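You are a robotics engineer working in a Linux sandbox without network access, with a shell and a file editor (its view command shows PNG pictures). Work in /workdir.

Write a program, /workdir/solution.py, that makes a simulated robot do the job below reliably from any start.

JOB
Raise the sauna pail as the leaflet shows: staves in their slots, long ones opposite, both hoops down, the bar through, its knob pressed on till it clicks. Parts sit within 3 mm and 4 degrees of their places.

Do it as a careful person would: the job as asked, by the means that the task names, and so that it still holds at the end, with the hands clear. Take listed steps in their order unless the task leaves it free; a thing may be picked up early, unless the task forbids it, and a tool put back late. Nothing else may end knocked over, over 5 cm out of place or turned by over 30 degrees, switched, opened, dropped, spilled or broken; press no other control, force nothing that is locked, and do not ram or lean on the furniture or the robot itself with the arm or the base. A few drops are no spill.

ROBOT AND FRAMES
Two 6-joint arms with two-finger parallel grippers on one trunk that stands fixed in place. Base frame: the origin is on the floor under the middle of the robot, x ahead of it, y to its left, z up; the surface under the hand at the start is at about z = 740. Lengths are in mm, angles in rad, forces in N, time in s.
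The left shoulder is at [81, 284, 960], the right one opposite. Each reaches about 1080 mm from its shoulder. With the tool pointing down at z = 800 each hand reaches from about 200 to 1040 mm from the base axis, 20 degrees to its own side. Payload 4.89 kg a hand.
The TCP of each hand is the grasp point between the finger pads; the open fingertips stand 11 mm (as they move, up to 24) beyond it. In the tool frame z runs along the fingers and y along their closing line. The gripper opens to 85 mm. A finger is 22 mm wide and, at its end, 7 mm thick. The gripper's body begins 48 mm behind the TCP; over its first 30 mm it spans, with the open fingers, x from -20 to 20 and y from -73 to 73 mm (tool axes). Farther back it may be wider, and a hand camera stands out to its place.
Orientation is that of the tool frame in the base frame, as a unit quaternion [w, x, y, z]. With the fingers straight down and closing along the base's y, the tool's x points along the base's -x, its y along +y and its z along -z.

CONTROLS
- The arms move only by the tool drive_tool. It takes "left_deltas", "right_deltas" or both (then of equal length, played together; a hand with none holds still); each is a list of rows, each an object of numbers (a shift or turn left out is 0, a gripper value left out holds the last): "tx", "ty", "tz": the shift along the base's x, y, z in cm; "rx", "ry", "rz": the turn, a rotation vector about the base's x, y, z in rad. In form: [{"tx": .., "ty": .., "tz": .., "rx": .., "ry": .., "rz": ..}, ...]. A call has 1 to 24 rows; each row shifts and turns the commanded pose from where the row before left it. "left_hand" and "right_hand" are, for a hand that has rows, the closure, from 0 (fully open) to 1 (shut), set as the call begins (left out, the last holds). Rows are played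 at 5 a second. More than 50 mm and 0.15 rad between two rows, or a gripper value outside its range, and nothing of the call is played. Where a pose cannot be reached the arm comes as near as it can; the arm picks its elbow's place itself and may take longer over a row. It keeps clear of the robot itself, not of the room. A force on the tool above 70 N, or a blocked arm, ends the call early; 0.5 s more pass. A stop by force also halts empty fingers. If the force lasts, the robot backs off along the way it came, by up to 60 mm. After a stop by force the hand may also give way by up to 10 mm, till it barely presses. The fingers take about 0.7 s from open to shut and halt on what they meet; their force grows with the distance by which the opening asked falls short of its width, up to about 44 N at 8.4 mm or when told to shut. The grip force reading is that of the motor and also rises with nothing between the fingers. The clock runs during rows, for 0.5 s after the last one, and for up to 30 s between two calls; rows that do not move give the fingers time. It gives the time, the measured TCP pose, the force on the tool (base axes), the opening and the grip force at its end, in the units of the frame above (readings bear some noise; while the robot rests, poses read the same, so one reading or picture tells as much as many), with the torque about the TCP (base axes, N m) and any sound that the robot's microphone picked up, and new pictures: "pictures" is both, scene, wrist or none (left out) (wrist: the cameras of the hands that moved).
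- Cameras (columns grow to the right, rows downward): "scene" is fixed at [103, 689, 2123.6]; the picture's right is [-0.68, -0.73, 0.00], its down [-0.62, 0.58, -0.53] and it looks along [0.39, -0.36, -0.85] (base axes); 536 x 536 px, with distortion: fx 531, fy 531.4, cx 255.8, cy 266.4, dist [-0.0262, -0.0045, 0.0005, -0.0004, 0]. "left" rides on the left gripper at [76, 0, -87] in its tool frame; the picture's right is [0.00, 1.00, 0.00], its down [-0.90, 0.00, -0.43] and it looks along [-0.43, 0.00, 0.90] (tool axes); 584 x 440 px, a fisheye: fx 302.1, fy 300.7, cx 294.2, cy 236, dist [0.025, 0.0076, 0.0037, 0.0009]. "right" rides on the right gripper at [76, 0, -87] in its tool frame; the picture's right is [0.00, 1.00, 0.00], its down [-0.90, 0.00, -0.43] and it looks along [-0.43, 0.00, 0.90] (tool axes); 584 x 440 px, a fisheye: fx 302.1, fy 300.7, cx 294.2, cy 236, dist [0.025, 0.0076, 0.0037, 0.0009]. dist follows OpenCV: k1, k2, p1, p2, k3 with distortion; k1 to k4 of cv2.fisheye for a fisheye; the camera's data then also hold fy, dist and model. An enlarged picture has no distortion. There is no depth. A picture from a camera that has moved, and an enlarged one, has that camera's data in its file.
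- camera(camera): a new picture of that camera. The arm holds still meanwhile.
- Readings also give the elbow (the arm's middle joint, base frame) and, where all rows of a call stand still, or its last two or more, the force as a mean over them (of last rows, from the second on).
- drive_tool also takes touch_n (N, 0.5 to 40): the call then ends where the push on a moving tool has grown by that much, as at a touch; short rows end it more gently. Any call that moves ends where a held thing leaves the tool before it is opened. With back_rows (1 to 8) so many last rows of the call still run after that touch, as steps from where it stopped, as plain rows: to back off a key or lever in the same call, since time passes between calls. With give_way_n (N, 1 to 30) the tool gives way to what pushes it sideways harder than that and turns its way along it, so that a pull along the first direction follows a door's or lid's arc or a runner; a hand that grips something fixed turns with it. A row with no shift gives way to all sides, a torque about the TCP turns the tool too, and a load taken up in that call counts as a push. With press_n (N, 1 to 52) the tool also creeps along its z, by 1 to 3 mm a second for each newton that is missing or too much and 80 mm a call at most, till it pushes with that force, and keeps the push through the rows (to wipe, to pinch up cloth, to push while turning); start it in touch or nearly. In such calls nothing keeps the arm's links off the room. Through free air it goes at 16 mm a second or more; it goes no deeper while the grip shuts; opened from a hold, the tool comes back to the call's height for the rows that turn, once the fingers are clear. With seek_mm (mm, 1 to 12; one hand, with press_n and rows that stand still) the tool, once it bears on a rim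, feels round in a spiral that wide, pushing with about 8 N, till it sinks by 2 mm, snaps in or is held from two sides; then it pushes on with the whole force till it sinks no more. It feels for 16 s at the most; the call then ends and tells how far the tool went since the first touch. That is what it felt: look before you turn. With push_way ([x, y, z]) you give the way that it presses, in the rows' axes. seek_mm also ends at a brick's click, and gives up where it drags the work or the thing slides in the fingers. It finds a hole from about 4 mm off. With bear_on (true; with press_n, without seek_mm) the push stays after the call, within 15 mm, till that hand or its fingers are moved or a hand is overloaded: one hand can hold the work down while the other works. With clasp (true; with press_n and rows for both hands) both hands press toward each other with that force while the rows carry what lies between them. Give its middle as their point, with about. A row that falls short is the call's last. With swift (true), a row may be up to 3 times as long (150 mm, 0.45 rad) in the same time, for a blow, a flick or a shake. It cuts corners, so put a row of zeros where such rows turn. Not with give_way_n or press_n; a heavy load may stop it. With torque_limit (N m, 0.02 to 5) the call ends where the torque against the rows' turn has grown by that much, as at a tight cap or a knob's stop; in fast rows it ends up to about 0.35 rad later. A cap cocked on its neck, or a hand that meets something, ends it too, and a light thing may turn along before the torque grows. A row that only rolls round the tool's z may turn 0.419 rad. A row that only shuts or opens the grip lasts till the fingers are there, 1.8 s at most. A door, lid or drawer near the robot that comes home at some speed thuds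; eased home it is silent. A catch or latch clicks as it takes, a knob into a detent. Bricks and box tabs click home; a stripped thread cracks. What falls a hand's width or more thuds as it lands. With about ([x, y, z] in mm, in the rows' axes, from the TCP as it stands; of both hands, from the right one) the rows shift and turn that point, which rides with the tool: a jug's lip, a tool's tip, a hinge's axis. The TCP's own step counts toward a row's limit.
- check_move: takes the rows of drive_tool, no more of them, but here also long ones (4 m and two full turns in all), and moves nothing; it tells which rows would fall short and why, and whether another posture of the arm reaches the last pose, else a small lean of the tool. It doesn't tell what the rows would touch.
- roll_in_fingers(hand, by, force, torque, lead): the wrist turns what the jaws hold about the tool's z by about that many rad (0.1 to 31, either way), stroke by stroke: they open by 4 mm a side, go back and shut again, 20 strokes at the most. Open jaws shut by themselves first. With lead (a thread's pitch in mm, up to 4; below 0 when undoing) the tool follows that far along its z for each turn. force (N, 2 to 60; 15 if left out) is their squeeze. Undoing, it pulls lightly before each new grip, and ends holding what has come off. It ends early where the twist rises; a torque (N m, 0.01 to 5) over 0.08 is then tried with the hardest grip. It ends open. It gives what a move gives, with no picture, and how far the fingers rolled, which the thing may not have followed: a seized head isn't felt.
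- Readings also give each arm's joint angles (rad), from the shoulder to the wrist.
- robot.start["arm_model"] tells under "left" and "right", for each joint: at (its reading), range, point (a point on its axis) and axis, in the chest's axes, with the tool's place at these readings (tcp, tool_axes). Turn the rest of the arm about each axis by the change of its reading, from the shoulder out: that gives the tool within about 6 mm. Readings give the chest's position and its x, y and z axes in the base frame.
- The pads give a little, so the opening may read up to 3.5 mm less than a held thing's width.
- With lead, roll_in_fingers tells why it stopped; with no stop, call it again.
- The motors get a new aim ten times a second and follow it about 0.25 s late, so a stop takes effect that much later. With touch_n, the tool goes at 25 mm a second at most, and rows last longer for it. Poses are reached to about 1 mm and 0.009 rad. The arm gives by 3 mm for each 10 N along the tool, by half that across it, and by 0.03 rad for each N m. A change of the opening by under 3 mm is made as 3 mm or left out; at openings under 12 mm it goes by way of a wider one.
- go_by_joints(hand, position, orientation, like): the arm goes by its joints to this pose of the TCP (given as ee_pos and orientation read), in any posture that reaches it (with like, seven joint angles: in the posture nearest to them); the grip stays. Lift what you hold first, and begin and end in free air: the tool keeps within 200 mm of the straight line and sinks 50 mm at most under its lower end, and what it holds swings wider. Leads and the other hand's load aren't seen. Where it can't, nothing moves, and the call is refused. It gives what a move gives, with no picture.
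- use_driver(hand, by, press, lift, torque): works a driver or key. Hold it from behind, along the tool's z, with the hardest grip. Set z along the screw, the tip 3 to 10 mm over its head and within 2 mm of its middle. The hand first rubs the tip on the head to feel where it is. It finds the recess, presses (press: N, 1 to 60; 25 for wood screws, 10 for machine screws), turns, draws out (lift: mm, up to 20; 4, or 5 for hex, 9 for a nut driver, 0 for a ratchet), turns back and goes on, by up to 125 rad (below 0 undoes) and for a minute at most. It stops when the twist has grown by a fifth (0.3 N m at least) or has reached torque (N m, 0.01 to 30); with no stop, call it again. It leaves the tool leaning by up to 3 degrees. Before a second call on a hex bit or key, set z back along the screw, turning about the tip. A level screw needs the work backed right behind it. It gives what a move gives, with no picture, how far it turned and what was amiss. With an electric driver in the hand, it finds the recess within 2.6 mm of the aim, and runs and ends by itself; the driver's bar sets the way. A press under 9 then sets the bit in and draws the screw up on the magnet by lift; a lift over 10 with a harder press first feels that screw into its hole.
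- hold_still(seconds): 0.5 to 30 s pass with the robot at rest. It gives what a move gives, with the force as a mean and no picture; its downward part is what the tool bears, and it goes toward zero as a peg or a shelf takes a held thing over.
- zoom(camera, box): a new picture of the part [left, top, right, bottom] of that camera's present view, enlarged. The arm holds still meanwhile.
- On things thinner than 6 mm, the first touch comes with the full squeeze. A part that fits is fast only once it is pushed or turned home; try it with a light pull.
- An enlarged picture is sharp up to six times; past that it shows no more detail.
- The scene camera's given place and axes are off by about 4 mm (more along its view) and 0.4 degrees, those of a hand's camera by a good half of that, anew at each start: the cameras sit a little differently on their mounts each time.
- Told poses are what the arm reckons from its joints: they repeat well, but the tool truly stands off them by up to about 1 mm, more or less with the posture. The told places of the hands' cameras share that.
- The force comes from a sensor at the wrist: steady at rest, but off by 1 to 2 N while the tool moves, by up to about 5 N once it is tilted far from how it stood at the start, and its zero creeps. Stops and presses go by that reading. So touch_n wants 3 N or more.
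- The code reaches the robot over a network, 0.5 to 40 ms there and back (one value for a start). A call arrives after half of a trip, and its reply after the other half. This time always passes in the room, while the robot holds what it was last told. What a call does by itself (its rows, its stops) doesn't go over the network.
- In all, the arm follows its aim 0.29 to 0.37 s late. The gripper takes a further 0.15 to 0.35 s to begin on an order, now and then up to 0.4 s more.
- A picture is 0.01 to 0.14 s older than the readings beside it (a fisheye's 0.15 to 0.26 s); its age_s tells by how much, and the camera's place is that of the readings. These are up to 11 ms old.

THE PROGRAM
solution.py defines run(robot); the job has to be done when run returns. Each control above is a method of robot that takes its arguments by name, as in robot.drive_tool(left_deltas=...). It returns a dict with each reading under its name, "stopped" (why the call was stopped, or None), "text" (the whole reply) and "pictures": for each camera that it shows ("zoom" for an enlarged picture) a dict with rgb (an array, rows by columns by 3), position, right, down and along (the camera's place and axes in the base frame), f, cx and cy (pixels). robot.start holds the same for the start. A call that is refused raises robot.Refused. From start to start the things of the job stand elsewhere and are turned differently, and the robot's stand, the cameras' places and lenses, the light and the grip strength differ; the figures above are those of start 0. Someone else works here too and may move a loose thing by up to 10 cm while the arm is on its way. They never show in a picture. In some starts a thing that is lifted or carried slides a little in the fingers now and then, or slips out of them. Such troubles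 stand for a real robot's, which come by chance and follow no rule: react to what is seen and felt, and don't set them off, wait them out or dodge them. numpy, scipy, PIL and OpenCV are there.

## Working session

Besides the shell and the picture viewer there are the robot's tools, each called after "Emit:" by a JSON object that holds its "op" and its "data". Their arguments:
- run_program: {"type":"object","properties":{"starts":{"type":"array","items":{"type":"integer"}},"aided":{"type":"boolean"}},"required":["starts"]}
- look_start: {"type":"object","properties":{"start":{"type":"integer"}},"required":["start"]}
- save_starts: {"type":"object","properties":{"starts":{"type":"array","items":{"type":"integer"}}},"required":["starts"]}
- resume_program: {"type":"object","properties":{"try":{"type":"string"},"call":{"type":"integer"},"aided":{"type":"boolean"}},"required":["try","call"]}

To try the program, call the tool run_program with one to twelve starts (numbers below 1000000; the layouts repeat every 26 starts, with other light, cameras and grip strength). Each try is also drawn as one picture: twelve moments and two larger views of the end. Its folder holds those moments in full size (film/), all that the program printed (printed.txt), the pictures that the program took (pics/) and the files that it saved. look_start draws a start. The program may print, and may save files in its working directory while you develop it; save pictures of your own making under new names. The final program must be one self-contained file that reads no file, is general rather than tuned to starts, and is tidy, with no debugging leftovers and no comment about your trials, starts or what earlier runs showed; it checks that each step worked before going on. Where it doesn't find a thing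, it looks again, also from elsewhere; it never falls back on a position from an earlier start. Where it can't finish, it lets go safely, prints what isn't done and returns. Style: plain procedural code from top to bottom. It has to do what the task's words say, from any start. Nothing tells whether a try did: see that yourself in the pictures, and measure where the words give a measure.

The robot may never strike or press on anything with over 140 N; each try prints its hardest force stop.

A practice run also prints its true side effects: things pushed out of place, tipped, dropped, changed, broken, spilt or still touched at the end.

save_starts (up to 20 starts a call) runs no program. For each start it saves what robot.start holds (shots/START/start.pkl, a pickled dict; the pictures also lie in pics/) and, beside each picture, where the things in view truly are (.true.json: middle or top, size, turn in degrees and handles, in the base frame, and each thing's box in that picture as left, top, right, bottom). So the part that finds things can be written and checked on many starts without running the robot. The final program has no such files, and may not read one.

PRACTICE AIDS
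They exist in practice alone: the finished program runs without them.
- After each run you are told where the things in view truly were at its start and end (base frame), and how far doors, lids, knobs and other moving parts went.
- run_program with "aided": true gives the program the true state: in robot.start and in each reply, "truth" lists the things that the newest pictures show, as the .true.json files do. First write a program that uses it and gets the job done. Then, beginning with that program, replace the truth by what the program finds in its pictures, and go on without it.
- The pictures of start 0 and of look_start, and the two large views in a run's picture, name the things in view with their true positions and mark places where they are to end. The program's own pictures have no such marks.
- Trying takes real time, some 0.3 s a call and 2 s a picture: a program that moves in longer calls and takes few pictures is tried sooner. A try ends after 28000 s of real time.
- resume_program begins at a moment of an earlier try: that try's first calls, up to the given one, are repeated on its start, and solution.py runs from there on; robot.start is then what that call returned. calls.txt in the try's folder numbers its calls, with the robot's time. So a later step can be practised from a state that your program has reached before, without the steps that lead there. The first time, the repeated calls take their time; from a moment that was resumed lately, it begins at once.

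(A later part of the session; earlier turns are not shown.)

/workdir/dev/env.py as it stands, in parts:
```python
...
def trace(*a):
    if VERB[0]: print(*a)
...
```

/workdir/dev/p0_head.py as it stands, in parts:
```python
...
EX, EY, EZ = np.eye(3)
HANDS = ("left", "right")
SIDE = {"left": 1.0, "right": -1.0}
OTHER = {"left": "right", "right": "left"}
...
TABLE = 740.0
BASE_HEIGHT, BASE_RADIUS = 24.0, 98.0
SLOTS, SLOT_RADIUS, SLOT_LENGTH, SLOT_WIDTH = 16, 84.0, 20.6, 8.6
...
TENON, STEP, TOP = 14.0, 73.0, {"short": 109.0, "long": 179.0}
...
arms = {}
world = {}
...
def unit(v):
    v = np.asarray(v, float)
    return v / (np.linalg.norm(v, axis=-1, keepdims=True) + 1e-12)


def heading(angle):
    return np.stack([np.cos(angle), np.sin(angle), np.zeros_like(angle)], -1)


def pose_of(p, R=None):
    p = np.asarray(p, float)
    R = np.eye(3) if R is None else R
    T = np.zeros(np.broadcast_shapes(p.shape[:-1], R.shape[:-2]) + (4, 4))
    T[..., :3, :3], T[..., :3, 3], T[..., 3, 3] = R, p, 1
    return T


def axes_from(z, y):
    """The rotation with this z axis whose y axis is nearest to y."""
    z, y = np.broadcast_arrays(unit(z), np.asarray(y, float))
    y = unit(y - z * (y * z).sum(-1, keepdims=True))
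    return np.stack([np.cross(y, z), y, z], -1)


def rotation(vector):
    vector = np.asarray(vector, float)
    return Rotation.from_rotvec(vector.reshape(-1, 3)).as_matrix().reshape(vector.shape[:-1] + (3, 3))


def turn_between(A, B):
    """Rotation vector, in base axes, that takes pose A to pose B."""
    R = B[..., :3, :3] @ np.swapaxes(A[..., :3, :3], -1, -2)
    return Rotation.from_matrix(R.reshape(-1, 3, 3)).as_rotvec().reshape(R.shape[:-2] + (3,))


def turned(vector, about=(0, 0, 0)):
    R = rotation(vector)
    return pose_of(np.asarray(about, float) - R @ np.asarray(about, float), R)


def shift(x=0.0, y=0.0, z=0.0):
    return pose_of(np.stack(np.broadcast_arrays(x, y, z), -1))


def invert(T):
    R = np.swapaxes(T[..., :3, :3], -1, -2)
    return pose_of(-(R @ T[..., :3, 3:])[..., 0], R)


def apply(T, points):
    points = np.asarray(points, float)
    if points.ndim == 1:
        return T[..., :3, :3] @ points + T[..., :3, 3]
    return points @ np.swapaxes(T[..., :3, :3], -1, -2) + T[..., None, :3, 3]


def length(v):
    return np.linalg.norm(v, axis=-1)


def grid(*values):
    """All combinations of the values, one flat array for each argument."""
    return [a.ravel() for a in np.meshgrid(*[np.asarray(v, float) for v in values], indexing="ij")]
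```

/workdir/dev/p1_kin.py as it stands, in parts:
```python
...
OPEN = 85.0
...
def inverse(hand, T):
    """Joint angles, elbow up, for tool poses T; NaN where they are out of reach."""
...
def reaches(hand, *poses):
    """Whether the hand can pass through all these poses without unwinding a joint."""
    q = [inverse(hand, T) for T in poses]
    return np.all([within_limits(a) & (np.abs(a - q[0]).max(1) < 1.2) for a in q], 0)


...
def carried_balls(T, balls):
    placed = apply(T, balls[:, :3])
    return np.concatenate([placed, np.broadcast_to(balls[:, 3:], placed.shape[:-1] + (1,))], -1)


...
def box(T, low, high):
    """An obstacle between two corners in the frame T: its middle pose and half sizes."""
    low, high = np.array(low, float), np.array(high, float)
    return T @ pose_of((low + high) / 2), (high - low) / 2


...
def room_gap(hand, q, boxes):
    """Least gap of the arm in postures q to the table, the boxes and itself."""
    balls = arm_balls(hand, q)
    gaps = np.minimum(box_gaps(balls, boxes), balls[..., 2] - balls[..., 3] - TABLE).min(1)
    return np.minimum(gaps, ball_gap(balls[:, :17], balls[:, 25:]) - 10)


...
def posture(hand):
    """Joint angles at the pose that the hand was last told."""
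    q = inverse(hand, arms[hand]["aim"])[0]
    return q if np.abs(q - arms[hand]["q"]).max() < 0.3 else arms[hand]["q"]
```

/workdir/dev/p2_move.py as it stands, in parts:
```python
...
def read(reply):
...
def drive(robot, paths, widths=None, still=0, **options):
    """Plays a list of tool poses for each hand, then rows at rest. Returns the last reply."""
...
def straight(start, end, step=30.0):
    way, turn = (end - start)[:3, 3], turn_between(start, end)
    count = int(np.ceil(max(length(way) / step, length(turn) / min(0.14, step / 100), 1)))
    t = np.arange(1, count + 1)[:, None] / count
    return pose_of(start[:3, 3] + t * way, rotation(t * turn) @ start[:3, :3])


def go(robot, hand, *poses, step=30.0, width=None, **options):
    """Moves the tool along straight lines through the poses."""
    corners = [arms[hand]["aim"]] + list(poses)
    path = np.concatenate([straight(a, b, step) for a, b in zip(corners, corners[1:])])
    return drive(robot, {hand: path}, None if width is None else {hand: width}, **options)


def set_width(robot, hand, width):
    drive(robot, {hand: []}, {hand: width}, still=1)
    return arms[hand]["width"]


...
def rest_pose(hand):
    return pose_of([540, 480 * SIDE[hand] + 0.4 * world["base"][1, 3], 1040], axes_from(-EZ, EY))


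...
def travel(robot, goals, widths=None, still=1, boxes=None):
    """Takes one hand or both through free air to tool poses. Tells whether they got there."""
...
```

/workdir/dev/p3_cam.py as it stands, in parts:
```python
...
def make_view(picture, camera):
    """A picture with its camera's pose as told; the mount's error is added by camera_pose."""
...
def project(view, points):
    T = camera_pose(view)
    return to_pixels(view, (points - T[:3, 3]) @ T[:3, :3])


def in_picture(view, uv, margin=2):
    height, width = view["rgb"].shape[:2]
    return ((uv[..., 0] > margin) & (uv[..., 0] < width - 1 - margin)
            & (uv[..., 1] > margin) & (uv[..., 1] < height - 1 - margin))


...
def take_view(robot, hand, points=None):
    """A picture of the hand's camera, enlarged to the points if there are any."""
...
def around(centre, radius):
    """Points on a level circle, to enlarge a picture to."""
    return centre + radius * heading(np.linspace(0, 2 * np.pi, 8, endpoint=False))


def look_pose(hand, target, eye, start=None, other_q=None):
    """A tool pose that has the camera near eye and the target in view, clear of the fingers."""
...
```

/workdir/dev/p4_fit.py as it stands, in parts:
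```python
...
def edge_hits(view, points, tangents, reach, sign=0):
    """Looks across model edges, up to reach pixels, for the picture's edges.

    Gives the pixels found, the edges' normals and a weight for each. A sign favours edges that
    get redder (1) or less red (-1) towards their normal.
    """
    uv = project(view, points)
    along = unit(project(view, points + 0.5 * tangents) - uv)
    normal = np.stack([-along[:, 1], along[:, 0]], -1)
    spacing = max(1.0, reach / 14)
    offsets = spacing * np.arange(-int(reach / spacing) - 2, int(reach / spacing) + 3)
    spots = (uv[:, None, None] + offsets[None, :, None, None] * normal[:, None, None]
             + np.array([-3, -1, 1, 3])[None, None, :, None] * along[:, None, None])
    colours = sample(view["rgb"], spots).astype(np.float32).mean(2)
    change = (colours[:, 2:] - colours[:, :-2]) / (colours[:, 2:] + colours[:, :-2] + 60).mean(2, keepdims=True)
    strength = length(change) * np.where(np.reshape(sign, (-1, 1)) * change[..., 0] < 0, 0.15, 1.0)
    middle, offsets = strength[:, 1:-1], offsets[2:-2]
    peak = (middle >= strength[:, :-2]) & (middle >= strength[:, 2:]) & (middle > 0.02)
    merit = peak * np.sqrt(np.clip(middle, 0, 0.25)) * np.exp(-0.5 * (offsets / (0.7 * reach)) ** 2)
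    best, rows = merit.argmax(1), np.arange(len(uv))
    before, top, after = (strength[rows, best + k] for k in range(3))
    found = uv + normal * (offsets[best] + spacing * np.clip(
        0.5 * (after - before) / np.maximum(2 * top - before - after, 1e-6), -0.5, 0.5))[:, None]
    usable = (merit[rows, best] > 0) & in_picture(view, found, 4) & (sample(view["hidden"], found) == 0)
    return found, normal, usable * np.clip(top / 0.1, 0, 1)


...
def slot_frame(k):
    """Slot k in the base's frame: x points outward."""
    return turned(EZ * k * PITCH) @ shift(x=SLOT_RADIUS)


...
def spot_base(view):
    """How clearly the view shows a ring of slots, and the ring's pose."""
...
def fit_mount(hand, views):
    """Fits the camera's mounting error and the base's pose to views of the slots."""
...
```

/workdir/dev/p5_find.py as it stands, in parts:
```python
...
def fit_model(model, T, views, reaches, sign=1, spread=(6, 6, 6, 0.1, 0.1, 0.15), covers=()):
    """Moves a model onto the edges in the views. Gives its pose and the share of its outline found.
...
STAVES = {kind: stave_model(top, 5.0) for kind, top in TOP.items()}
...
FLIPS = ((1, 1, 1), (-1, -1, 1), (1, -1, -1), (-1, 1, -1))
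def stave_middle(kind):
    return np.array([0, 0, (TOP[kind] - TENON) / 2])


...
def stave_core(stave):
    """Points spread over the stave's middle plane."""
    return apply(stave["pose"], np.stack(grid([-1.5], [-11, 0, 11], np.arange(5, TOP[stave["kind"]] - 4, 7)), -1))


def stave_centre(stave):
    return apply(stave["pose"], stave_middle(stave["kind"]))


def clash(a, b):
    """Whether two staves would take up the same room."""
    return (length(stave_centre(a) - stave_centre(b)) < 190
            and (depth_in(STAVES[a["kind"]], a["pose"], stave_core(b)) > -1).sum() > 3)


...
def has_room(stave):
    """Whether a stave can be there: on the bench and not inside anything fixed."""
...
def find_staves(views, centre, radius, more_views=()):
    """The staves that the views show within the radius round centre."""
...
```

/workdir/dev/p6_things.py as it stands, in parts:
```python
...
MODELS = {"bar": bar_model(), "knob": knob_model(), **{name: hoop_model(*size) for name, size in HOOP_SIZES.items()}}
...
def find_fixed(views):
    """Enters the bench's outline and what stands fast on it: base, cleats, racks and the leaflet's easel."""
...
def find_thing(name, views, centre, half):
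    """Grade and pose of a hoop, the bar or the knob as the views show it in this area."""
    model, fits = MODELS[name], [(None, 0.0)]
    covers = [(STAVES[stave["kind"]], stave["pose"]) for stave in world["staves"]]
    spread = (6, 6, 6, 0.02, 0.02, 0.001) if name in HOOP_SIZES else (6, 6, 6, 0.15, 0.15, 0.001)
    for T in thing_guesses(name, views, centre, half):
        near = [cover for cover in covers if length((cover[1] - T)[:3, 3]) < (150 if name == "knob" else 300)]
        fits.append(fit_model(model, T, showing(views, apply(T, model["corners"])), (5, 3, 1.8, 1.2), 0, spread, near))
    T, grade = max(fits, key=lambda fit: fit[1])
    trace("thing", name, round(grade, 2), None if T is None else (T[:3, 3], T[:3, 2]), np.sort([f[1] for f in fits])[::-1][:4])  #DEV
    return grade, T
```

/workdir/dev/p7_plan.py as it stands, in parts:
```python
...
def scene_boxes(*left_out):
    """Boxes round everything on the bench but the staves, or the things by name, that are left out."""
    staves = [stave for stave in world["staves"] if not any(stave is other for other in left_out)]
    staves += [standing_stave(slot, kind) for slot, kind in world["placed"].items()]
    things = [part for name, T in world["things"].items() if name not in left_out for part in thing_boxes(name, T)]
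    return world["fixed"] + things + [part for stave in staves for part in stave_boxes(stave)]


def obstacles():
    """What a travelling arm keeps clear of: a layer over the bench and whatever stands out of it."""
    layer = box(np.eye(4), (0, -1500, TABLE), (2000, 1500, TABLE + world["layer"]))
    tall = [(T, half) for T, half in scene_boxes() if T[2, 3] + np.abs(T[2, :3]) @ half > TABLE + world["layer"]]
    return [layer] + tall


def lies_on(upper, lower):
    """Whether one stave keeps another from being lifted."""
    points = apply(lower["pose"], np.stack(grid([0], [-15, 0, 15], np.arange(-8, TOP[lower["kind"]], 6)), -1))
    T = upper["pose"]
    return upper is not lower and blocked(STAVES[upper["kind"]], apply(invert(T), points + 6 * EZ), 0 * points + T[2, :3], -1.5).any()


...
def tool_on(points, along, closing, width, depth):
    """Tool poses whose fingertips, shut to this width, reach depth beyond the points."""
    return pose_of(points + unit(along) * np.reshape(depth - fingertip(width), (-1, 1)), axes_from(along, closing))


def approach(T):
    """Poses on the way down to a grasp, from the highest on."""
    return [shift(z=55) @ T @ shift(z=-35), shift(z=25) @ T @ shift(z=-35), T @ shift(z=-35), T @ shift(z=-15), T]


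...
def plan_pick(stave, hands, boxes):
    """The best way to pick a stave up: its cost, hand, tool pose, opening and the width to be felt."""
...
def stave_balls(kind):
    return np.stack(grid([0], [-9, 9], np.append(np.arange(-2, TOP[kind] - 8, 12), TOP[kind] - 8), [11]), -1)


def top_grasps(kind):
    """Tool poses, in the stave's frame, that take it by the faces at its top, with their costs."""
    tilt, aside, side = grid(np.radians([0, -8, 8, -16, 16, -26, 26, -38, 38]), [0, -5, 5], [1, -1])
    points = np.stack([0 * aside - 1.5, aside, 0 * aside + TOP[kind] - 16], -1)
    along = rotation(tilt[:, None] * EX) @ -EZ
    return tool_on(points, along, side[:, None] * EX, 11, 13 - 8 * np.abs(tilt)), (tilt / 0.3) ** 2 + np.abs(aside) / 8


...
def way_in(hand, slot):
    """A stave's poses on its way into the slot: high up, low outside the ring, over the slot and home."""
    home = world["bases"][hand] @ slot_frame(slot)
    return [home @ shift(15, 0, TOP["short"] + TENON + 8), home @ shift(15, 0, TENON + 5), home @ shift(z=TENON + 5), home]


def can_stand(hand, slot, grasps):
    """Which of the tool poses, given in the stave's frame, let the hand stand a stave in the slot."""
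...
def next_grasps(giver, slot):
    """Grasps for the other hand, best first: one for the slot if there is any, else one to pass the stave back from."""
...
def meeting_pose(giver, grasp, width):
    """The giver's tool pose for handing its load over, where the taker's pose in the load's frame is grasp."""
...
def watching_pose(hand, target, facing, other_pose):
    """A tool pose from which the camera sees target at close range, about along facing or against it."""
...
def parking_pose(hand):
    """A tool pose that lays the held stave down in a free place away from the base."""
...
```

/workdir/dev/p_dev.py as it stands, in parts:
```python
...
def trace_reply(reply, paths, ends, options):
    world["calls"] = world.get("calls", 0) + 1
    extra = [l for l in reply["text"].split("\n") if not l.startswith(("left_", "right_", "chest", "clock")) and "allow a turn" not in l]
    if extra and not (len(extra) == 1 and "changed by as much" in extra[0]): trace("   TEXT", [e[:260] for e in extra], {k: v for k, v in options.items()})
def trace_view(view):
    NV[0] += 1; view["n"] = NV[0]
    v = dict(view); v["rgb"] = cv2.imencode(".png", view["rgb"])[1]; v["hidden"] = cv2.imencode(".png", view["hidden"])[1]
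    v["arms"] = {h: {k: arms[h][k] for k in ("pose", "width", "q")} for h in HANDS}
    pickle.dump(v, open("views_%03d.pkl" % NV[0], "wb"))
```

View /workdir/tmp/a.png

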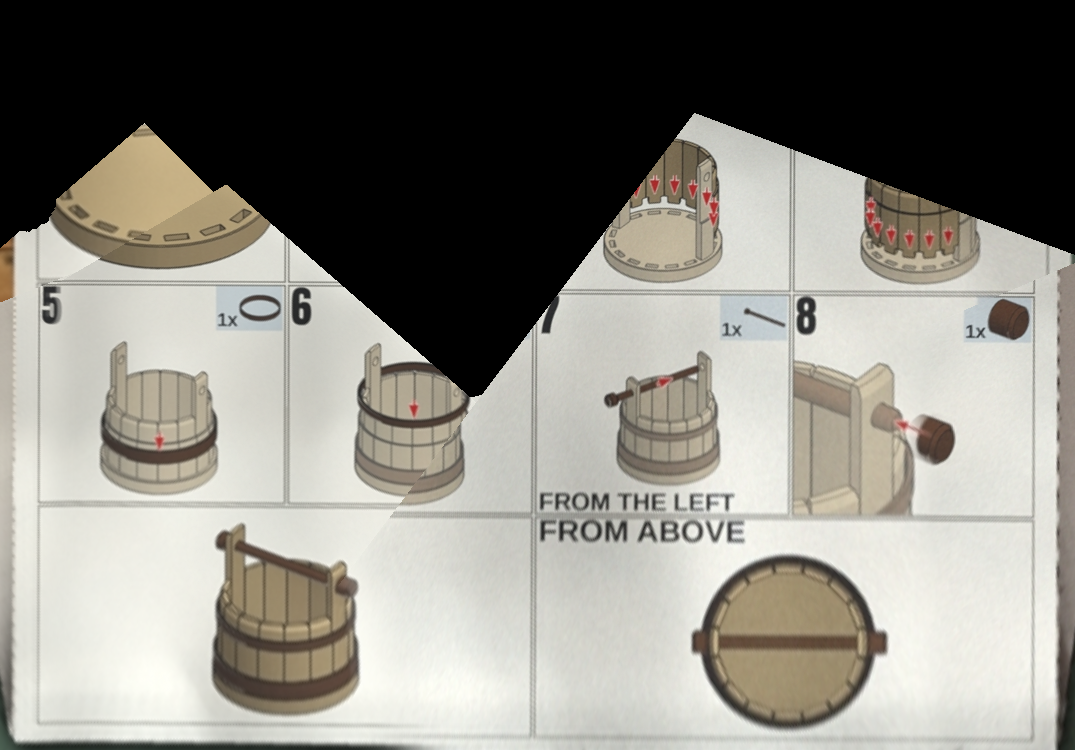

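```bash
cd /workdir/dev; cat > p8_stave.py <<'E'
# ---------------------------------------------------------------- looking
class Trouble(Exception):
    """A step didn't go as planned."""


def move(robot, goals, widths=None, still=1):
    if any(T is None for T in goals.values()) or not travel(robot, goals, widths, still):
        raise Trouble("the arms found no way")


def calibrate(robot, hand):
    """Learns from views of the slots how the hand's camera sits, and where the base is for this arm."""
    centre, side, views = world["base"][:3, 3], SIDE[hand], []
    q = inverse(hand, pose_of(centre + [-60, 60 * side, 150], axes_from(-EZ, EY)))[0]
    for roll, eye in ((-2.3, (0, 0, 260)), (-0.8, (-170, 0, 230)), (-0.8, (0, 0, 260)), (0.8, (0, 0, 260)),
                      (0.8, (-30, 170 * side, 230)), (2.3, (0, 0, 260))):
        T = look_pose(hand, centre, centre + eye, start=np.append(q[:5], roll))
        if T is not None and travel(robot, {hand: T}, still=2):
            views.append(take_view(robot, hand, around(centre, 102)))
    for _ in range(2):
        world["bases"][hand] = fit_mount(hand, views) if views else None
    if world["bases"][hand] is None:
        raise Trouble("the base's slots weren't seen clearly")


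def survey(robot, twist=0.0):
    """Views of the whole bench, three of each of eight patches: a list of centres with their views."""
    patches = []
    for x, y in ((-90, -160), (190, -160), (190, 160), (-90, 160)):
        centres = {hand: world["base"][:3, 3] + [x, 320 * SIDE[hand] + y, -10] for hand in HANDS}
        views = {hand: [] for hand in HANDS}
        for way in heading(twist + np.pi * np.array([1, 1 / 3, -1 / 3])):
            move(robot, {hand: look_pose(hand, centre, centre + 140 * way + 400 * EZ) for hand, centre in centres.items()}, still=2)
            for hand in HANDS:
                views[hand].append(take_view(robot, hand, around(centres[hand], 215)))
        patches += [(centres[hand], views[hand]) for hand in HANDS]
    return patches


def list_staves(patches):
    """Enters all the loose staves that a survey shows."""
    found = [stave for centre, views in patches for stave in
             find_staves(views, centre, 215, [view for other, more in patches if other is not centre for view in more])]
    world["staves"] = []
    for stave in sorted(found, key=lambda stave: -stave["grade"]):
        if not any(clash(other, stave) for other in world["staves"]):
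            world["staves"].append(stave)
    trace("survey", len(world["staves"]), [(s["kind"][0], *stave_centre(s).round().tolist(), round(float(s["grade"]), 2)) for s in world["staves"]])  #DEV


def look_at(robot, hand, centre, radius, height=260.0):
    """Three views, from different sides, of what lies within the radius round centre."""
    back, views = unit((arms[hand]["root"] - centre) * [1, 1, 0]), []
    for angle in (1.9, 0.0, -1.9):
        eye = centre + 0.38 * height * rotation(angle * EZ) @ back + height * EZ
        T = look_pose(hand, centre, eye)
        if T is not None and travel(robot, {hand: T}, {hand: OPEN}, still=2):
            views.append(take_view(robot, hand, around(centre, radius)))
    if len(views) < 2:
        raise Trouble("no place to look from")
    return views


def look_for_staves(robot, hand, centre, radius=125.0):
    """Brings the list of loose staves up to date round centre, and marks those just seen."""
    centre = np.append(centre[:2], TABLE + 15)
    views = look_at(robot, hand, centre, radius, max(260, 1.9 * radius))

    def shown(stave):
        return np.mean([in_picture(view, project(view, stave_core(stave))).mean() for view in views])

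    seen = [stave for stave in find_staves(views, centre, radius) if shown(stave) > 0.8]
    kept = [stave for stave in world["staves"] if shown(stave) < 0.9 and not any(clash(other, stave) for other in seen)]
    world["staves"], world["fresh"] = seen + kept, seen
    trace("look", hand, centre[:2], "views", views[0]["n"], "left", len(world["staves"]), [(s["kind"][0], *stave_centre(s).round().tolist(), round(float(s["grade"]), 2)) for s in seen])  #DEV


# ---------------------------------------------------------------- holding
def hold(hand, kind, grip, width):
    """Notes that the hand holds a thing whose pose in the tool frame is grip."""
    arms[hand]["held"] = {"kind": kind, "grip": grip, "width": width}
    arms[hand]["load"] = carried_balls(grip, load_balls(kind))


def load_balls(kind):
    return stave_balls(kind)


def holds(hand):
    held = arms[hand]["held"]
    return held is not None and -4.5 < arms[hand]["width"] - held["width"] < 3.5


def forget_load(hand):
    arms[hand].update(held=None, load=np.zeros((0, 4)))


def between_pads(grip, width):
    """The grip of a stave once the pads have squared and centred it."""
    across = grip[:3, int(width > 25)]
    across = across * np.sign(across[1])
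    grip = turned(np.cross(across, EY) * np.arccos(min(1.0, across[1])) / (length(np.cross(across, EY)) + 1e-9)) @ grip
    return shift(y=-apply(grip, np.array([-1.5 * (width < 12.5), 0, 0]))[1]) @ grip


def held_pose(hand):
    return arms[hand]["pose"] @ arms[hand]["held"]["grip"]


def locate_held(robot, holder, judge):
    """Looks with both cameras how a stave sits in the hand. Gives its pose as the judge's arm reckons."""
    held = arms[holder]["held"]
    kind, T = held["kind"], held_pose(holder)
    outline_box = apply(T, np.stack(grid([-15, 15], [-28, 28], [-TENON - 18, TOP[kind] + 18]), -1))
    views = [take_view(robot, hand, outline_box) for hand in (judge, OTHER[judge])]

    def fit(kind, T, reaches):
        return (*fit_model(STAVES[kind], T, views, reaches, 0.5), kind)

    def flipped(kind, T, signs):
        return T @ pose_of(stave_middle(kind)) @ np.diag(signs + (1,)) @ pose_of(-stave_middle(kind))

    best = max((fit(kind, flipped(kind, T, signs), (5, 3, 1.8, 1.0)) for signs in FLIPS[:1 if held.get("sure") else 4]),
               key=lambda found: found[1])
    if best[1] < 0.6:
        tool = arms[holder]["pose"]
        slips = [turned(angle * tool[:3, 1], tool[:3, 3]) @ T @ shift(z=way)
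                 for angle, way in zip(*grid([0, -0.12, 0.12, -0.26, 0.26, -0.42, 0.42], [0, -9, 9, -20, 20]))]
        rough = sorted((fit(kind, start, (7, 4, 2.5)) for start in slips), key=lambda found: -found[1])[:2]
        best = max([best] + [fit(kind, flipped(kind, start, signs), (4, 2.5, 1.8, 1.0)) for start, _, _ in rough for signs in FLIPS],
                   key=lambda found: found[1])
    found, grade, kind = best
    d = invert(T) @ found; trace("held", holder, judge, "views", views[0]["n"], kind, round(grade, 2), d[:3, 3], np.degrees(turn_between(np.eye(4), d)), "w", arms[holder]["width"])  #DEV
    if grade < 0.4:
        raise Trouble("the stave in the hand wasn't seen clearly")
    own = fit_model(STAVES[kind], found, views[:1], (1.5, 0.8), 0.5, (0.3, 0.3, 0.3, 1e-4, 1e-4, 1e-4))[0]
    trace("   own", (invert(found) @ own)[:3, 3])  #DEV
    hold(holder, kind, invert(arms[holder]["pose"]) @ (own if judge == holder else found), held["width"])
    arms[holder]["held"]["sure"] = grade > 0.6
    return own


# ---------------------------------------------------------------- picking up and putting down
def reach_down(robot, hand, T, force=5.0):
    """Moves gently to T and stops at a touch. Gives the way that was left."""
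    reply = go(robot, hand, T, step=5.0, touch_n=force)
    left = length((T - arms[hand]["pose"])[:3, 3]) if reply["stopped"] else 0.0
    if reply["stopped"]: trace("   touched", hand, "left", round(left, 1), arms[hand]["force"])  #DEV
    return left


def back_off(robot, hand, back=35.0, up=55.0):
    T = arms[hand]["aim"] @ shift(z=-back)
    go(robot, hand, T, shift(z=up) @ T)


def pick_stave(robot, stave, plan):
    hand, T, kind = plan["hand"], plan["tool"], stave["kind"]
    trace("pick", hand, kind, stave_centre(stave), round(plan["cost"], 1), plan["info"], plan["opening"])  #DEV
    move(robot, {hand: approach(T)[0]}, {hand: plan["opening"]})
    go(robot, hand, approach(T)[1], still=1)
    view = take_view(robot, hand, apply(stave["pose"], STAVES[kind]["corners"] * [1, 1.6, 1.1]))
    covers = [(STAVES[other["kind"]], other["pose"]) for other in world["fresh"] if other is not stave]
    S, grade = fit_model(STAVES[kind], stave["pose"], [view], (4, 2.5, 1.5), spread=(0.3, 2, 2, 0.02, 1e-3, 1e-3), covers=covers)
    drift = apply(S, stave_middle(kind)) - stave_centre(stave)
    trace("   check view", view["n"], round(grade, 2), drift)  #DEV
    if grade < 0.4 or length(drift) > 5:
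        raise Trouble("the stave isn't where it was")
    S, T = pose_of(drift * [1, 1, 0]) @ stave["pose"], pose_of(drift * [1, 1, 0]) @ T
    go(robot, hand, approach(T)[2])
    left = reach_down(robot, hand, T)
    if left > 4.5:
        raise Trouble("the fingers met something above the stave")
    if left:
        go(robot, hand, arms[hand]["aim"] @ shift(z=-2.0))
    set_width(robot, hand, 0)
    hold(hand, kind, between_pads(invert(arms[hand]["pose"]) @ S, plan["width"]), plan["width"])
    trace("   shut", arms[hand]["width"], arms[hand]["force"])  #DEV
    if holds(hand):
        world["staves"] = [other for other in world["staves"] if other is not stave]
        go(robot, hand, shift(z=20) @ arms[hand]["aim"], step=7.0)
        go(robot, hand, shift(z=55) @ arms[hand]["aim"], step=20.0)
    if not holds(hand):
        raise Trouble("the stave didn't stay in the fingers")


def park(robot, hand):
    """Lays the held stave down out of the way."""
    held, T = arms[hand]["held"], parking_pose(hand)
    if T is None:
        raise Trouble("there is no free place for a stave")
    trace("park", hand, T[:3, 3])  #DEV
    move(robot, {hand: shift(z=70) @ T})
    go(robot, hand, shift(z=14) @ T)
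    reach_down(robot, hand, shift(z=-4) @ T, 4.0)
    if holds(hand):
        world["staves"].append({"kind": held["kind"], "pose": T @ held["grip"], "grade": 0.7})
    else:
        raise Trouble("the stave slipped out")
    set_width(robot, hand, held["width"] + 16)
    forget_load(hand)
    back_off(robot, hand)


# ---------------------------------------------------------------- handing over and standing staves
def hand_over(robot, giver, slot):
    """Passes the stave to the other hand, unless a look at it shows that another grasp is needed."""
    taker = OTHER[giver]
    for grasp, width in next_grasps(giver, slot)[:4]:
        T = meeting_pose(giver, grasp, width)
        if T is not None:
            break
    else:
        raise Trouble("the hands found no way to meet")
    planned = T @ arms[giver]["held"]["grip"] @ grasp
    trace("meet", giver, T[:3, 3], T[:3, 2], planned[:3, 2], "grasp", grasp[:3, 3], grasp[:3, 2], width)  #DEV
    move(robot, {giver: T, taker: planned @ shift(z=-60)}, {taker: width + 20}, still=2)
    S = locate_held(robot, giver, taker)
    options = [(S @ grasp, width) for grasp, width in next_grasps(giver, slot)[:12]]
    options = [(goal, opening) for goal, opening in options if opening == width and reaches(taker, goal, arms[taker]["aim"])[0]
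               and length((goal - planned)[:3, 3]) < 25 and length(turn_between(goal, planned)) < 0.45]
    if not options:
        trace("   other grasp needed")  #DEV
        return
    goal = options[0][0]
    go(robot, taker, goal @ shift(z=-55), goal @ shift(z=-38))
    if reach_down(robot, taker, goal, 6.0) > 3 or not holds(giver):
        go(robot, taker, goal @ shift(z=-60))
        raise Trouble("the second hand didn't get round the stave")
    set_width(robot, taker, 0)
    hold(taker, arms[giver]["held"]["kind"], between_pads(invert(arms[taker]["pose"]) @ S, width), width)
    arms[taker]["held"]["sure"] = arms[giver]["held"]["sure"]
    trace("   taken", arms[taker]["width"], arms[taker]["force"], arms[giver]["force"])  #DEV
    loser = giver if holds(taker) else taker
    opening = (arms[giver]["held"]["width"] if loser == giver else width) + 20
    forget_load(loser)
    set_width(robot, loser, opening)
    go(robot, loser, arms[loser]["aim"] @ shift(z=-70))
    if loser == taker:
        raise Trouble("the second hand didn't get hold of the stave")


def ready_for(hand, slot):
    held = arms[hand]["held"]
    grasp = invert(held["grip"])
    return held["width"] < 12.5 and grasp[2, 3] > STEP + 15 and can_stand(hand, slot, grasp[None])[0]


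def stand_stave(robot, hand, slot):
    """Stands the held stave in the slot, unless a look at it shows that another grasp is needed."""
    kind, other = arms[hand]["held"]["kind"], OTHER[hand]
    S = way_in(hand, slot)[0]
    T = S @ invert(arms[hand]["held"]["grip"])
    move(robot, {hand: T, other: watching_pose(other, apply(S, stave_middle(kind) - 10 * EZ), S[:3, 0], T)}, {other: OPEN}, still=2)
    locate_held(robot, hand, hand)
    if not ready_for(hand, slot):
        trace("   not ready after look")  #DEV
        return
    grasp = invert(arms[hand]["held"]["grip"])
    high, low, over, home = way_in(hand, slot)
    go(robot, hand, high @ grasp)
    if go(robot, hand, shift(z=25) @ low @ grasp, step=18.0)["stopped"] or reach_down(robot, hand, low @ grasp, 6.0):
        go(robot, hand, high @ grasp)
        raise Trouble("something lies beside the slot")
    for aside in ((0, 0), (0, 2), (0, -2), (-1.8, 0), (1.8, 0)):
        reach_down(robot, hand, over @ shift(*aside) @ grasp, 6.0)
        lag = (over @ shift(*aside) - held_pose(hand))[:3, 3] * [1, 1, 0]
        reach_down(robot, hand, home @ shift(*aside, -4) @ grasp, 7.0)
        at = invert(home) @ held_pose(hand)
        trace("   seat", slot, aside, "lag", lag, "at", at[:3, 3], "force", arms[hand]["force"] @ home[:3, :3], arms[hand]["width"])  #DEV
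        if not holds(hand):
            raise Trouble("the stave slipped out")
        if at[2, 3] < 3:
            break
        go(robot, hand, over @ shift(*aside) @ grasp, step=5.0)
    else:
        go(robot, hand, low @ grasp, high @ grasp, step=12.0)
        raise Trouble("the tenon didn't find its slot")
    go(robot, hand, shift(z=1.0) @ arms[hand]["aim"])
    forget_load(hand)
    set_width(robot, hand, 22)
    world["placed"][slot] = kind
    go(robot, hand, shift(z=35) @ arms[hand]["aim"], step=12.0)
    go(robot, hand, shift(z=30) @ arms[hand]["aim"])


def hinders(stave, slot):
    """Whether a loose stave lies on the base, or so near the slot that it can't be taken once that is filled."""
    core, place = stave_core(stave)[:, :2], (world["base"] @ slot_frame(slot))[:2, 3]
    return (length(core - world["base"][:2, 3]).min() < BASE_RADIUS + 2 or length(core - place).min() < 45
            or length(core.mean(0) - place) < 100)


def choose_stave(slot, kind):
    """The stave to pick next for this slot or to get out of the way, with the plan for it."""
    staves = world["staves"]
    wanted = [stave for stave in staves if hinders(stave, slot)] or [stave for stave in staves if stave["kind"] == kind]
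    fits = {hand: can_stand(hand, slot, top_grasps(kind)[0]).any() for hand in HANDS}
    options = []
    for stave in staves:
        centre = stave_centre(stave)
        apart = min([length(stave_core(stave)[:, None] - stave_core(other)).min() for other in wanted], default=np.inf)
        if apart < 45 and not any(lies_on(other, stave) for other in staves):
            plan = plan_pick(stave, {hand: 1.5 * (not fits[OTHER[hand]]) for hand in HANDS}, scene_boxes(stave))
            cost = (plan["cost"] + 4 * (apart > 0) + min(length(centre - world["base"][:3, 3]), 280) / 40 + 10 * max(0, 0.62 - stave["grade"])
                    - 2.5 * any(stave is other for other in world["fresh"])
                    + 3 * sum(length(centre - place) < 25 for place in world["failed"]))
            options.append((cost, stave, plan))
    cost, stave, plan = min(options + [(np.inf, None, None)], key=lambda option: option[0])
    return (stave, plan) if np.isfinite(cost) else (None, None)


def fetch_stave(robot, slot, kind):
    """Picks up a stave for the slot, or one that is in the way."""
    world["fresh"] = []
    for _ in range(6):
        stave, plan = choose_stave(slot, kind)
        if stave is None:
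            world["surveys"] += 1
            list_staves(survey(robot, 0.7 * world["surveys"]))
            if choose_stave(slot, kind)[0] is None:
                break
        elif any(stave is other for other in world["fresh"]):
            world["doubts"] = [stave_centre(stave)]
            world["failed"].append(stave_centre(stave))
            pick_stave(robot, stave, plan)
            world["doubts"] = []
            world["failed"].pop()
            return
        else:
            look_for_staves(robot, plan["hand"], stave_centre(stave), 125 + 20 * (stave["kind"] == "long"))
    raise Trouble("no %s stave was found that can be taken" % kind)


def recover(robot):
    """After trouble: opens hands that hold nothing sure, raises them and notes where a load may have fallen."""
    for hand in HANDS:
        drive(robot, {hand: []}, still=1)
        held = arms[hand]["held"]
        if held and not holds(hand):
            world["doubts"].append(arms[hand]["pose"][:3, 3])
            forget_load(hand)
            set_width(robot, hand, max(arms[hand]["width"], held["width"]) + 12)
        if room_gap(hand, posture(hand), obstacles())[0] < 10:
            back_off(robot, hand, 0 if arms[hand]["held"] else 25, 60)


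def fill_slot(robot, slot, kind):
    """One move towards having a stave stand in the slot."""
    hand = next((hand for hand in HANDS if arms[hand]["held"]), None)
    if hand is None and world["doubts"]:
        place = world["doubts"].pop()
        look_for_staves(robot, "left" if place[1] > 0 else "right", place, 200.0)
    elif hand is None:
        fetch_stave(robot, slot, kind)
    elif not holds(hand):
        raise Trouble("the stave slipped out")
    elif arms[hand]["held"]["width"] > 12.5 and (arms[hand]["held"]["kind"] != kind or any(hinders(stave, slot) for stave in world["staves"])):
        park(robot, hand)
    elif arms[hand]["held"]["kind"] == kind and ready_for(hand, slot):
        stand_stave(robot, hand, slot)
    else:
        hand_over(robot, hand, slot)


def next_slot():
    """The slot to fill next, in the leaflet's order, and its kind of stave."""
    for kind, fronts in (("long", ([4], [12])), ("short", ([3, 2, 1, 0], [13, 14, 15, 0])), ("short", ([5, 6, 7, 8], [11, 10, 9, 8]))):
        slots = [next((slot for slot in front if slot not in world["placed"]), None) for front in fronts]
        slots = [slot for slot in slots if slot is not None]
        if slots:
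            return min(slots, key=lambda slot: (slot % 8 == 0, sum(hinders(stave, slot) for stave in world["staves"]))), kind


def raise_staves(robot):
    while len(world["placed"]) < SLOTS:
        slot, kind = next_slot()
        trace("=== slot", slot, kind, "calls", world["calls"])  #DEV
        snapshot()  #DEV
        troubles = 0
        for _ in range(60):
            try:
                fill_slot(robot, slot, kind)
            except Trouble as trouble:
                trace("TROUBLE", trouble)  #DEV
                troubles += 1
                if troubles > 8:
                    raise
                recover(robot)
            if slot in world["placed"]:
                break
        else:
            raise Trouble("a stave couldn't be stood in its slot")


def get_ready(robot):
    world.update(mount={}, bases={}, staves=[], fresh=[], failed=[], doubts=[], placed={}, things={}, surveys=0, layer=130.0)
    for hand in HANDS:
        arms[hand] = {"lens": make_view(robot.start["pictures"][hand], hand), "held": None, "load": np.zeros((0, 4)),
                      "root": np.array(robot.start["arm_model"][hand]["point"][0]) + robot.start["chest position"]}
    read(robot.start)
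    for hand in HANDS:
        arms[hand]["aim"] = arms[hand]["pose"]
    world["base"] = max((spot_base(arms[hand]["lens"]) for hand in HANDS), key=lambda found: found[0])[1]
    world["fixed"] = [box(pose_of(world["base"][:3, 3]), (180, -330, -20), (450, 330, 240))]
    for hand in HANDS:
        calibrate(robot, hand)
    world["base"] = straight(*world["bases"].values(), step=1e6)[0] if False else pose_of(sum(world["bases"].values())[:3, 3] / 2, world["bases"]["left"][:3, :3])
    patches = survey(robot)
    views = [view for _, views in patches for view in views]
    find_fixed(views)
    list_staves(patches)
    for name in MODELS:
        grade, T = find_thing(name, views, world["base"][:3, 3] + 60 * EX, np.array([360, 680]))
        if grade > 0.5:
            world["things"][name] = T
    if "bar" in world["things"]:
        T = world["things"]["bar"]
        rest = pose_of(apply(T, 91 * EZ) * [1, 1, 0] + TABLE * EZ, axes_from(EZ, T[:3, 2]))
        world["fixed"] += [box(rest, (-17, -68, 0), (17, 68, 9))] + [box(rest, (-17, y - 9, 0), (17, y + 9, 24)) for y in (-58, 58)]
        world["staves"] = [stave for stave in world["staves"] if has_room(stave)]
    world["layer"] = 45.0
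E
cat > e7.py <<'E'
def run(robot):
    try:
        get_ready(robot)
        raise_staves(robot)
        snapshot()
        print("done", world["calls"])
    except Trouble as t:
        print("stopped", t, len(world["placed"]))
E
python3 - <<'E'
s=open('p_dev.py').read()
s=s.replace('''    world["calls"] = world.get("calls", 0) + 1\n''','''    world["calls"] = world.get("calls", 0) + 1\n''')
s=s.replace('''NV[0] += 1; view["n"] = NV[0]''','''NV[0] += 1; view["n"] = NV[0]; world["calls"] = world.get("calls", 0) + 1''')
s+='''def snapshot():
    pickle.dump((world, {h: {k: v for k, v in arms[h].items()} for h in HANDS}, NV[0]), open("state_%04d.pkl" % world["calls"], "wb"))
'''
open('p_dev.py','w').write(s)
s=open('p8_stave.py').read()
s=s.replace('''straight(*world["bases"].values(), step=1e6)[0] if False else ''','')
open('p8_stave.py','w').write(s)
s=open('p4_fit.py').read()
s=s.replace("np.where(np.reshape(sign, (-1, 1)) * change[..., 0] < 0, 0.15, 1.0)","(1 - 0.85 * np.abs(sign) * (sign * change[..., 0] < 0))")
s=s.replace("    strength = length(change)","    sign = np.reshape(sign, (-1, 1))\n    strength = length(change)")
s=s.replace("A sign favours edges that\n    get redder (1) or less red (-1) towards their normal.","A sign from 0 to 1 tells how\n    strongly edges are favoured that get redder towards their normal.")
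open('p4_fit.py','w').write(s)
s=open('p6_things.py').read()
s=s.replace("    T, grade = max(fits, key=lambda fit: fit[1])\n","    T, grade = max(fits, key=lambda fit: fit[1] - (0 if fit[0] is None else 0.01 * abs(apply(fit[0], model[\"corners\"])[:, 2].min() - TABLE) * (name != \"bar\")))\n")
open('p6_things.py','w').write(s)
E
cat > build.sh <<'E'
#!/bin/bash
# build.sh [main part]  -> development solution.py
cd /workdir/dev
cat p0_head.py p_dev.py p1_kin.py p2_move.py p3_cam.py p4_fit.py p5_find.py p6_things.py p7_plan.py p8_stave.py $(ls p9_rest.py 2>/dev/null) ${1:-p10_run.py} > ../solution.py
python3 -m py_compile ../solution.py
E
chmod +x build.sh; ./build.sh e7.py
python3 - <<'E'
import pickle
st=pickle.load(open('/workdir/shots/0/start.pkl','rb')); print(st.keys(), st['chest position'], st['arm_model']['left']['point'][0])
E
cat > t_hand.py <<'E'
exec(open('/workdir/dev/env.py').read())
for s in (0,1,23):
    world.update(pickle.load(open(f'/workdir/tmp/world{s}.pkl','rb'))); world.update(placed={},layer=45.,staves=[],racks=world['fixed'][-4:-2]); print(s,world['base'][:2,3])
    for h in HANDS:
        arms[h].update(aim=rest_pose(h),pose=rest_pose(h),q=inverse(h,rest_pose(h))[0],held=None)
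    while len(world['placed'])<16:
        slot,kind=next_slot(); t=time.time(); G,c=top_grasps(kind); o='%2d'%slot
        for h in HANDS:
            ok=can_stand(h,slot,G); o+=' %s %2d %.1f'%(h[0],ok.sum(),c[ok].min() if ok.any() else -1)
            g=OTHER[h]; hold(g,kind,invert(tool_on(48*EZ,EX,EY,35,5.5)[0]),35.)
            gs=next_grasps(g,slot); T=meeting_pose(g,*gs[0]); o+=' w%d %s'%(gs[0][1],'NONE' if T is None else (T[:3,3]-world['base'][:3,3]).round())
            forget_load(g)
            if ok.any():
                S=way_in(h,slot)[0]; o+=' watch %s'%(watching_pose(g,apply(S,40*EZ),S[:3,0],S@gs[0][0]) is not None)
        if s!=0 or slot in(4,3): print(o,round(time.time()-t,1))
        world['placed'][slot]=kind
E
python3 t_hand.py
```

```text
dict_keys(['stopped', 'text', 'clock', 'left_ee_pos', 'left_orientation', 'left_ft_force', 'left_moment', 'left_width', 'left_grip_force', 'left_joint angles', 'left_elbow', 'right_ee_pos', 'right_orientation', 'right_ft_force', 'right_moment', 'right_width', 'right_grip_force', 'right_joint angles', 'right_elbow', 'chest position', 'chest axes', 'pictures', 'arm_model']) [0.1, 0.1, 959.9] [60.0, 420.0, 0.0]
0 [760.19  99.81]
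 4 l 21 0.0 w11 [  10. -230.  150.] watch True r 12 2.3 w11 [-70. 230. 150.] watch True 0.1
 3 l  8 0.2 w11 [ -70. -230.  150.] watch True r  0 -1.0 w14 [-70. 230. 150.] 0.2
1 [ 709.98 -149.69]
 4 l 36 0.0 w11 [ 10. 230. 150.] watch True r 42 0.0 w11 [ 10. 230. 150.] watch True 0.2
12 l 12 2.3 w11 [-70. 230. 150.] watch True r 24 0.0 w11 [-70. 230. 150.] watch True 0.2
 3 l  0 -1.0 w14 [-70. 230. 150.] r 12 0.2 w11 [-70. 230. 150.] watch True 0.2
 2 l  5 0.2 w11 [-70. 230. 150.] watch True r 23 0.0 w11 [-70. 230. 150.] watch True 0.2
 1 l 10 0.9 w11 [-70. 230. 150.] watch True r 32 0.0 w11 [ 10. 230. 150.] watch True 0.2
13 l  0 -1.0 w14 [-70. 230. 150.] r 12 0.2 w11 [ 10. 230. 150.] watch True 0.2
14 l  0 -1.0 w14 [-70. 230. 150.] r 19 0.0 w11 [ 10. 230. 150.] watch True 0.2
15 l  0 -1.0 w14 [-70. 230. 150.] r 36 0.0 w11 [ 10. 230. 150.] watch True 0.2
 0 l  8 2.3 w11 [-70. 230. 150.] watch True r 30 0.0 w11 [ 10. 230. 150.] watch True 0.2
 5 l 16 0.2 w11 [-70. 230. 150.] watch True r  9 0.2 w11 [-70. 230. 150.] watch True 0.2
 6 l 25 0.0 w11 [ 10. 230. 150.] watch True r 25 0.0 w11 [-70. 230. 150.] watch True 0.2
 7 l 40 0.0 w11 [ 10. 230. 150.] watch True r 40 0.0 w11 [-70. 230. 150.] watch True 0.3
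11 l 16 0.2 w11 [ 10. 230. 150.] watch True r 16 0.2 w11 [ 10. 230. 150.] watch True 0.3
10 l  9 0.2 w11 [ 10. 230. 150.] watch True r 25 0.0 w11 [-70. 230. 150.] watch True 0.2
 9 l 28 0.0 w11 [ 10. 230. 150.] watch True r 40 0.0 w11 [-70. 230. 150.] watch True 0.3
 8 l 28 0.0 w11 [ 10. 230. 150.] watch True r 36 0.0 w11 [-70. 230. 150.] watch True 0.3
23 [760.46 -99.96]
 4 l 30 0.0 w11 [-70. 230. 150.] watch True r 30 0.0 w11 [-70. 230. 150.] watch True 0.2
12 l 12 2.3 w11 [ -70. -230.  150.] watch True r 21 0.0 w11 [-70. 230. 150.] watch True 0.2
 3 l  0 -1.0 w14 [ -70. -230.  150.] r  4 0.2 w11 [-70. 230. 150.] watch True 0.2
 2 l  4 0.2 w11 [-70. 230. 150.] watch True r  7 0.0 w11 [-70. 230. 150.] watch True 0.2
 1 l 10 0.9 w11 [-70. 230. 150.] watch True r 40 0.0 w11 [ -70. -230.  150.] watch True 0.2
13 l  0 -1.0 w14 [ -70. -230.  150.] r  8 0.2 w11 [-70. 230. 150.] watch True 0.2
14 l  0 -1.0 w14 [ -70. -230.  150.] r 11 0.0 w11 [ -70. -230.  150.] watch True 0.2
15 l  0 -1.0 w14 [ -70. -230.  150.] r 26 0.0 w11 [ -70. -230.  150.] watch True 0.2
 0 l  4 4.9 w11 [-70. 230. 150.] watch True r 24 0.0 w11 [ -70. -230.  150.] watch True 0.2
 5 l 16 0.2 w11 [-70. 230. 150.] watch True r  8 0.2 w11 [-70. 230. 150.] watch True 0.2
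 6 l 25 0.0 w11 [ -70. -230.  150.] watch True r 25 0.0 w11 [-70. 230. 150.] watch True 0.3
 7 l 40 0.0 w11 [ -70. -230.  150.] watch True r 40 0.0 w11 [-70. 230. 150.] watch True 0.3
11 l 16 0.2 w11 [ -70. -230.  150.] watch True r 16 0.2 w11 [ -70. -230.  150.] watch True 0.2
10 l 21 0.0 w11 [ -70. -230.  150.] watch True r 25 0.0 w11 [-70. 230. 150.] watch True 0.3
 9 l 30 0.0 w11 [ -70. -230.  150.] watch True r 40 0.0 w11 [-70. 230. 150.] watch True 0.3
 8 l 30 0.0 w11 [ -70. -230.  150.] watch True r 38 0.0 w11 [-70. 230. 150.] watch True 0.3
```

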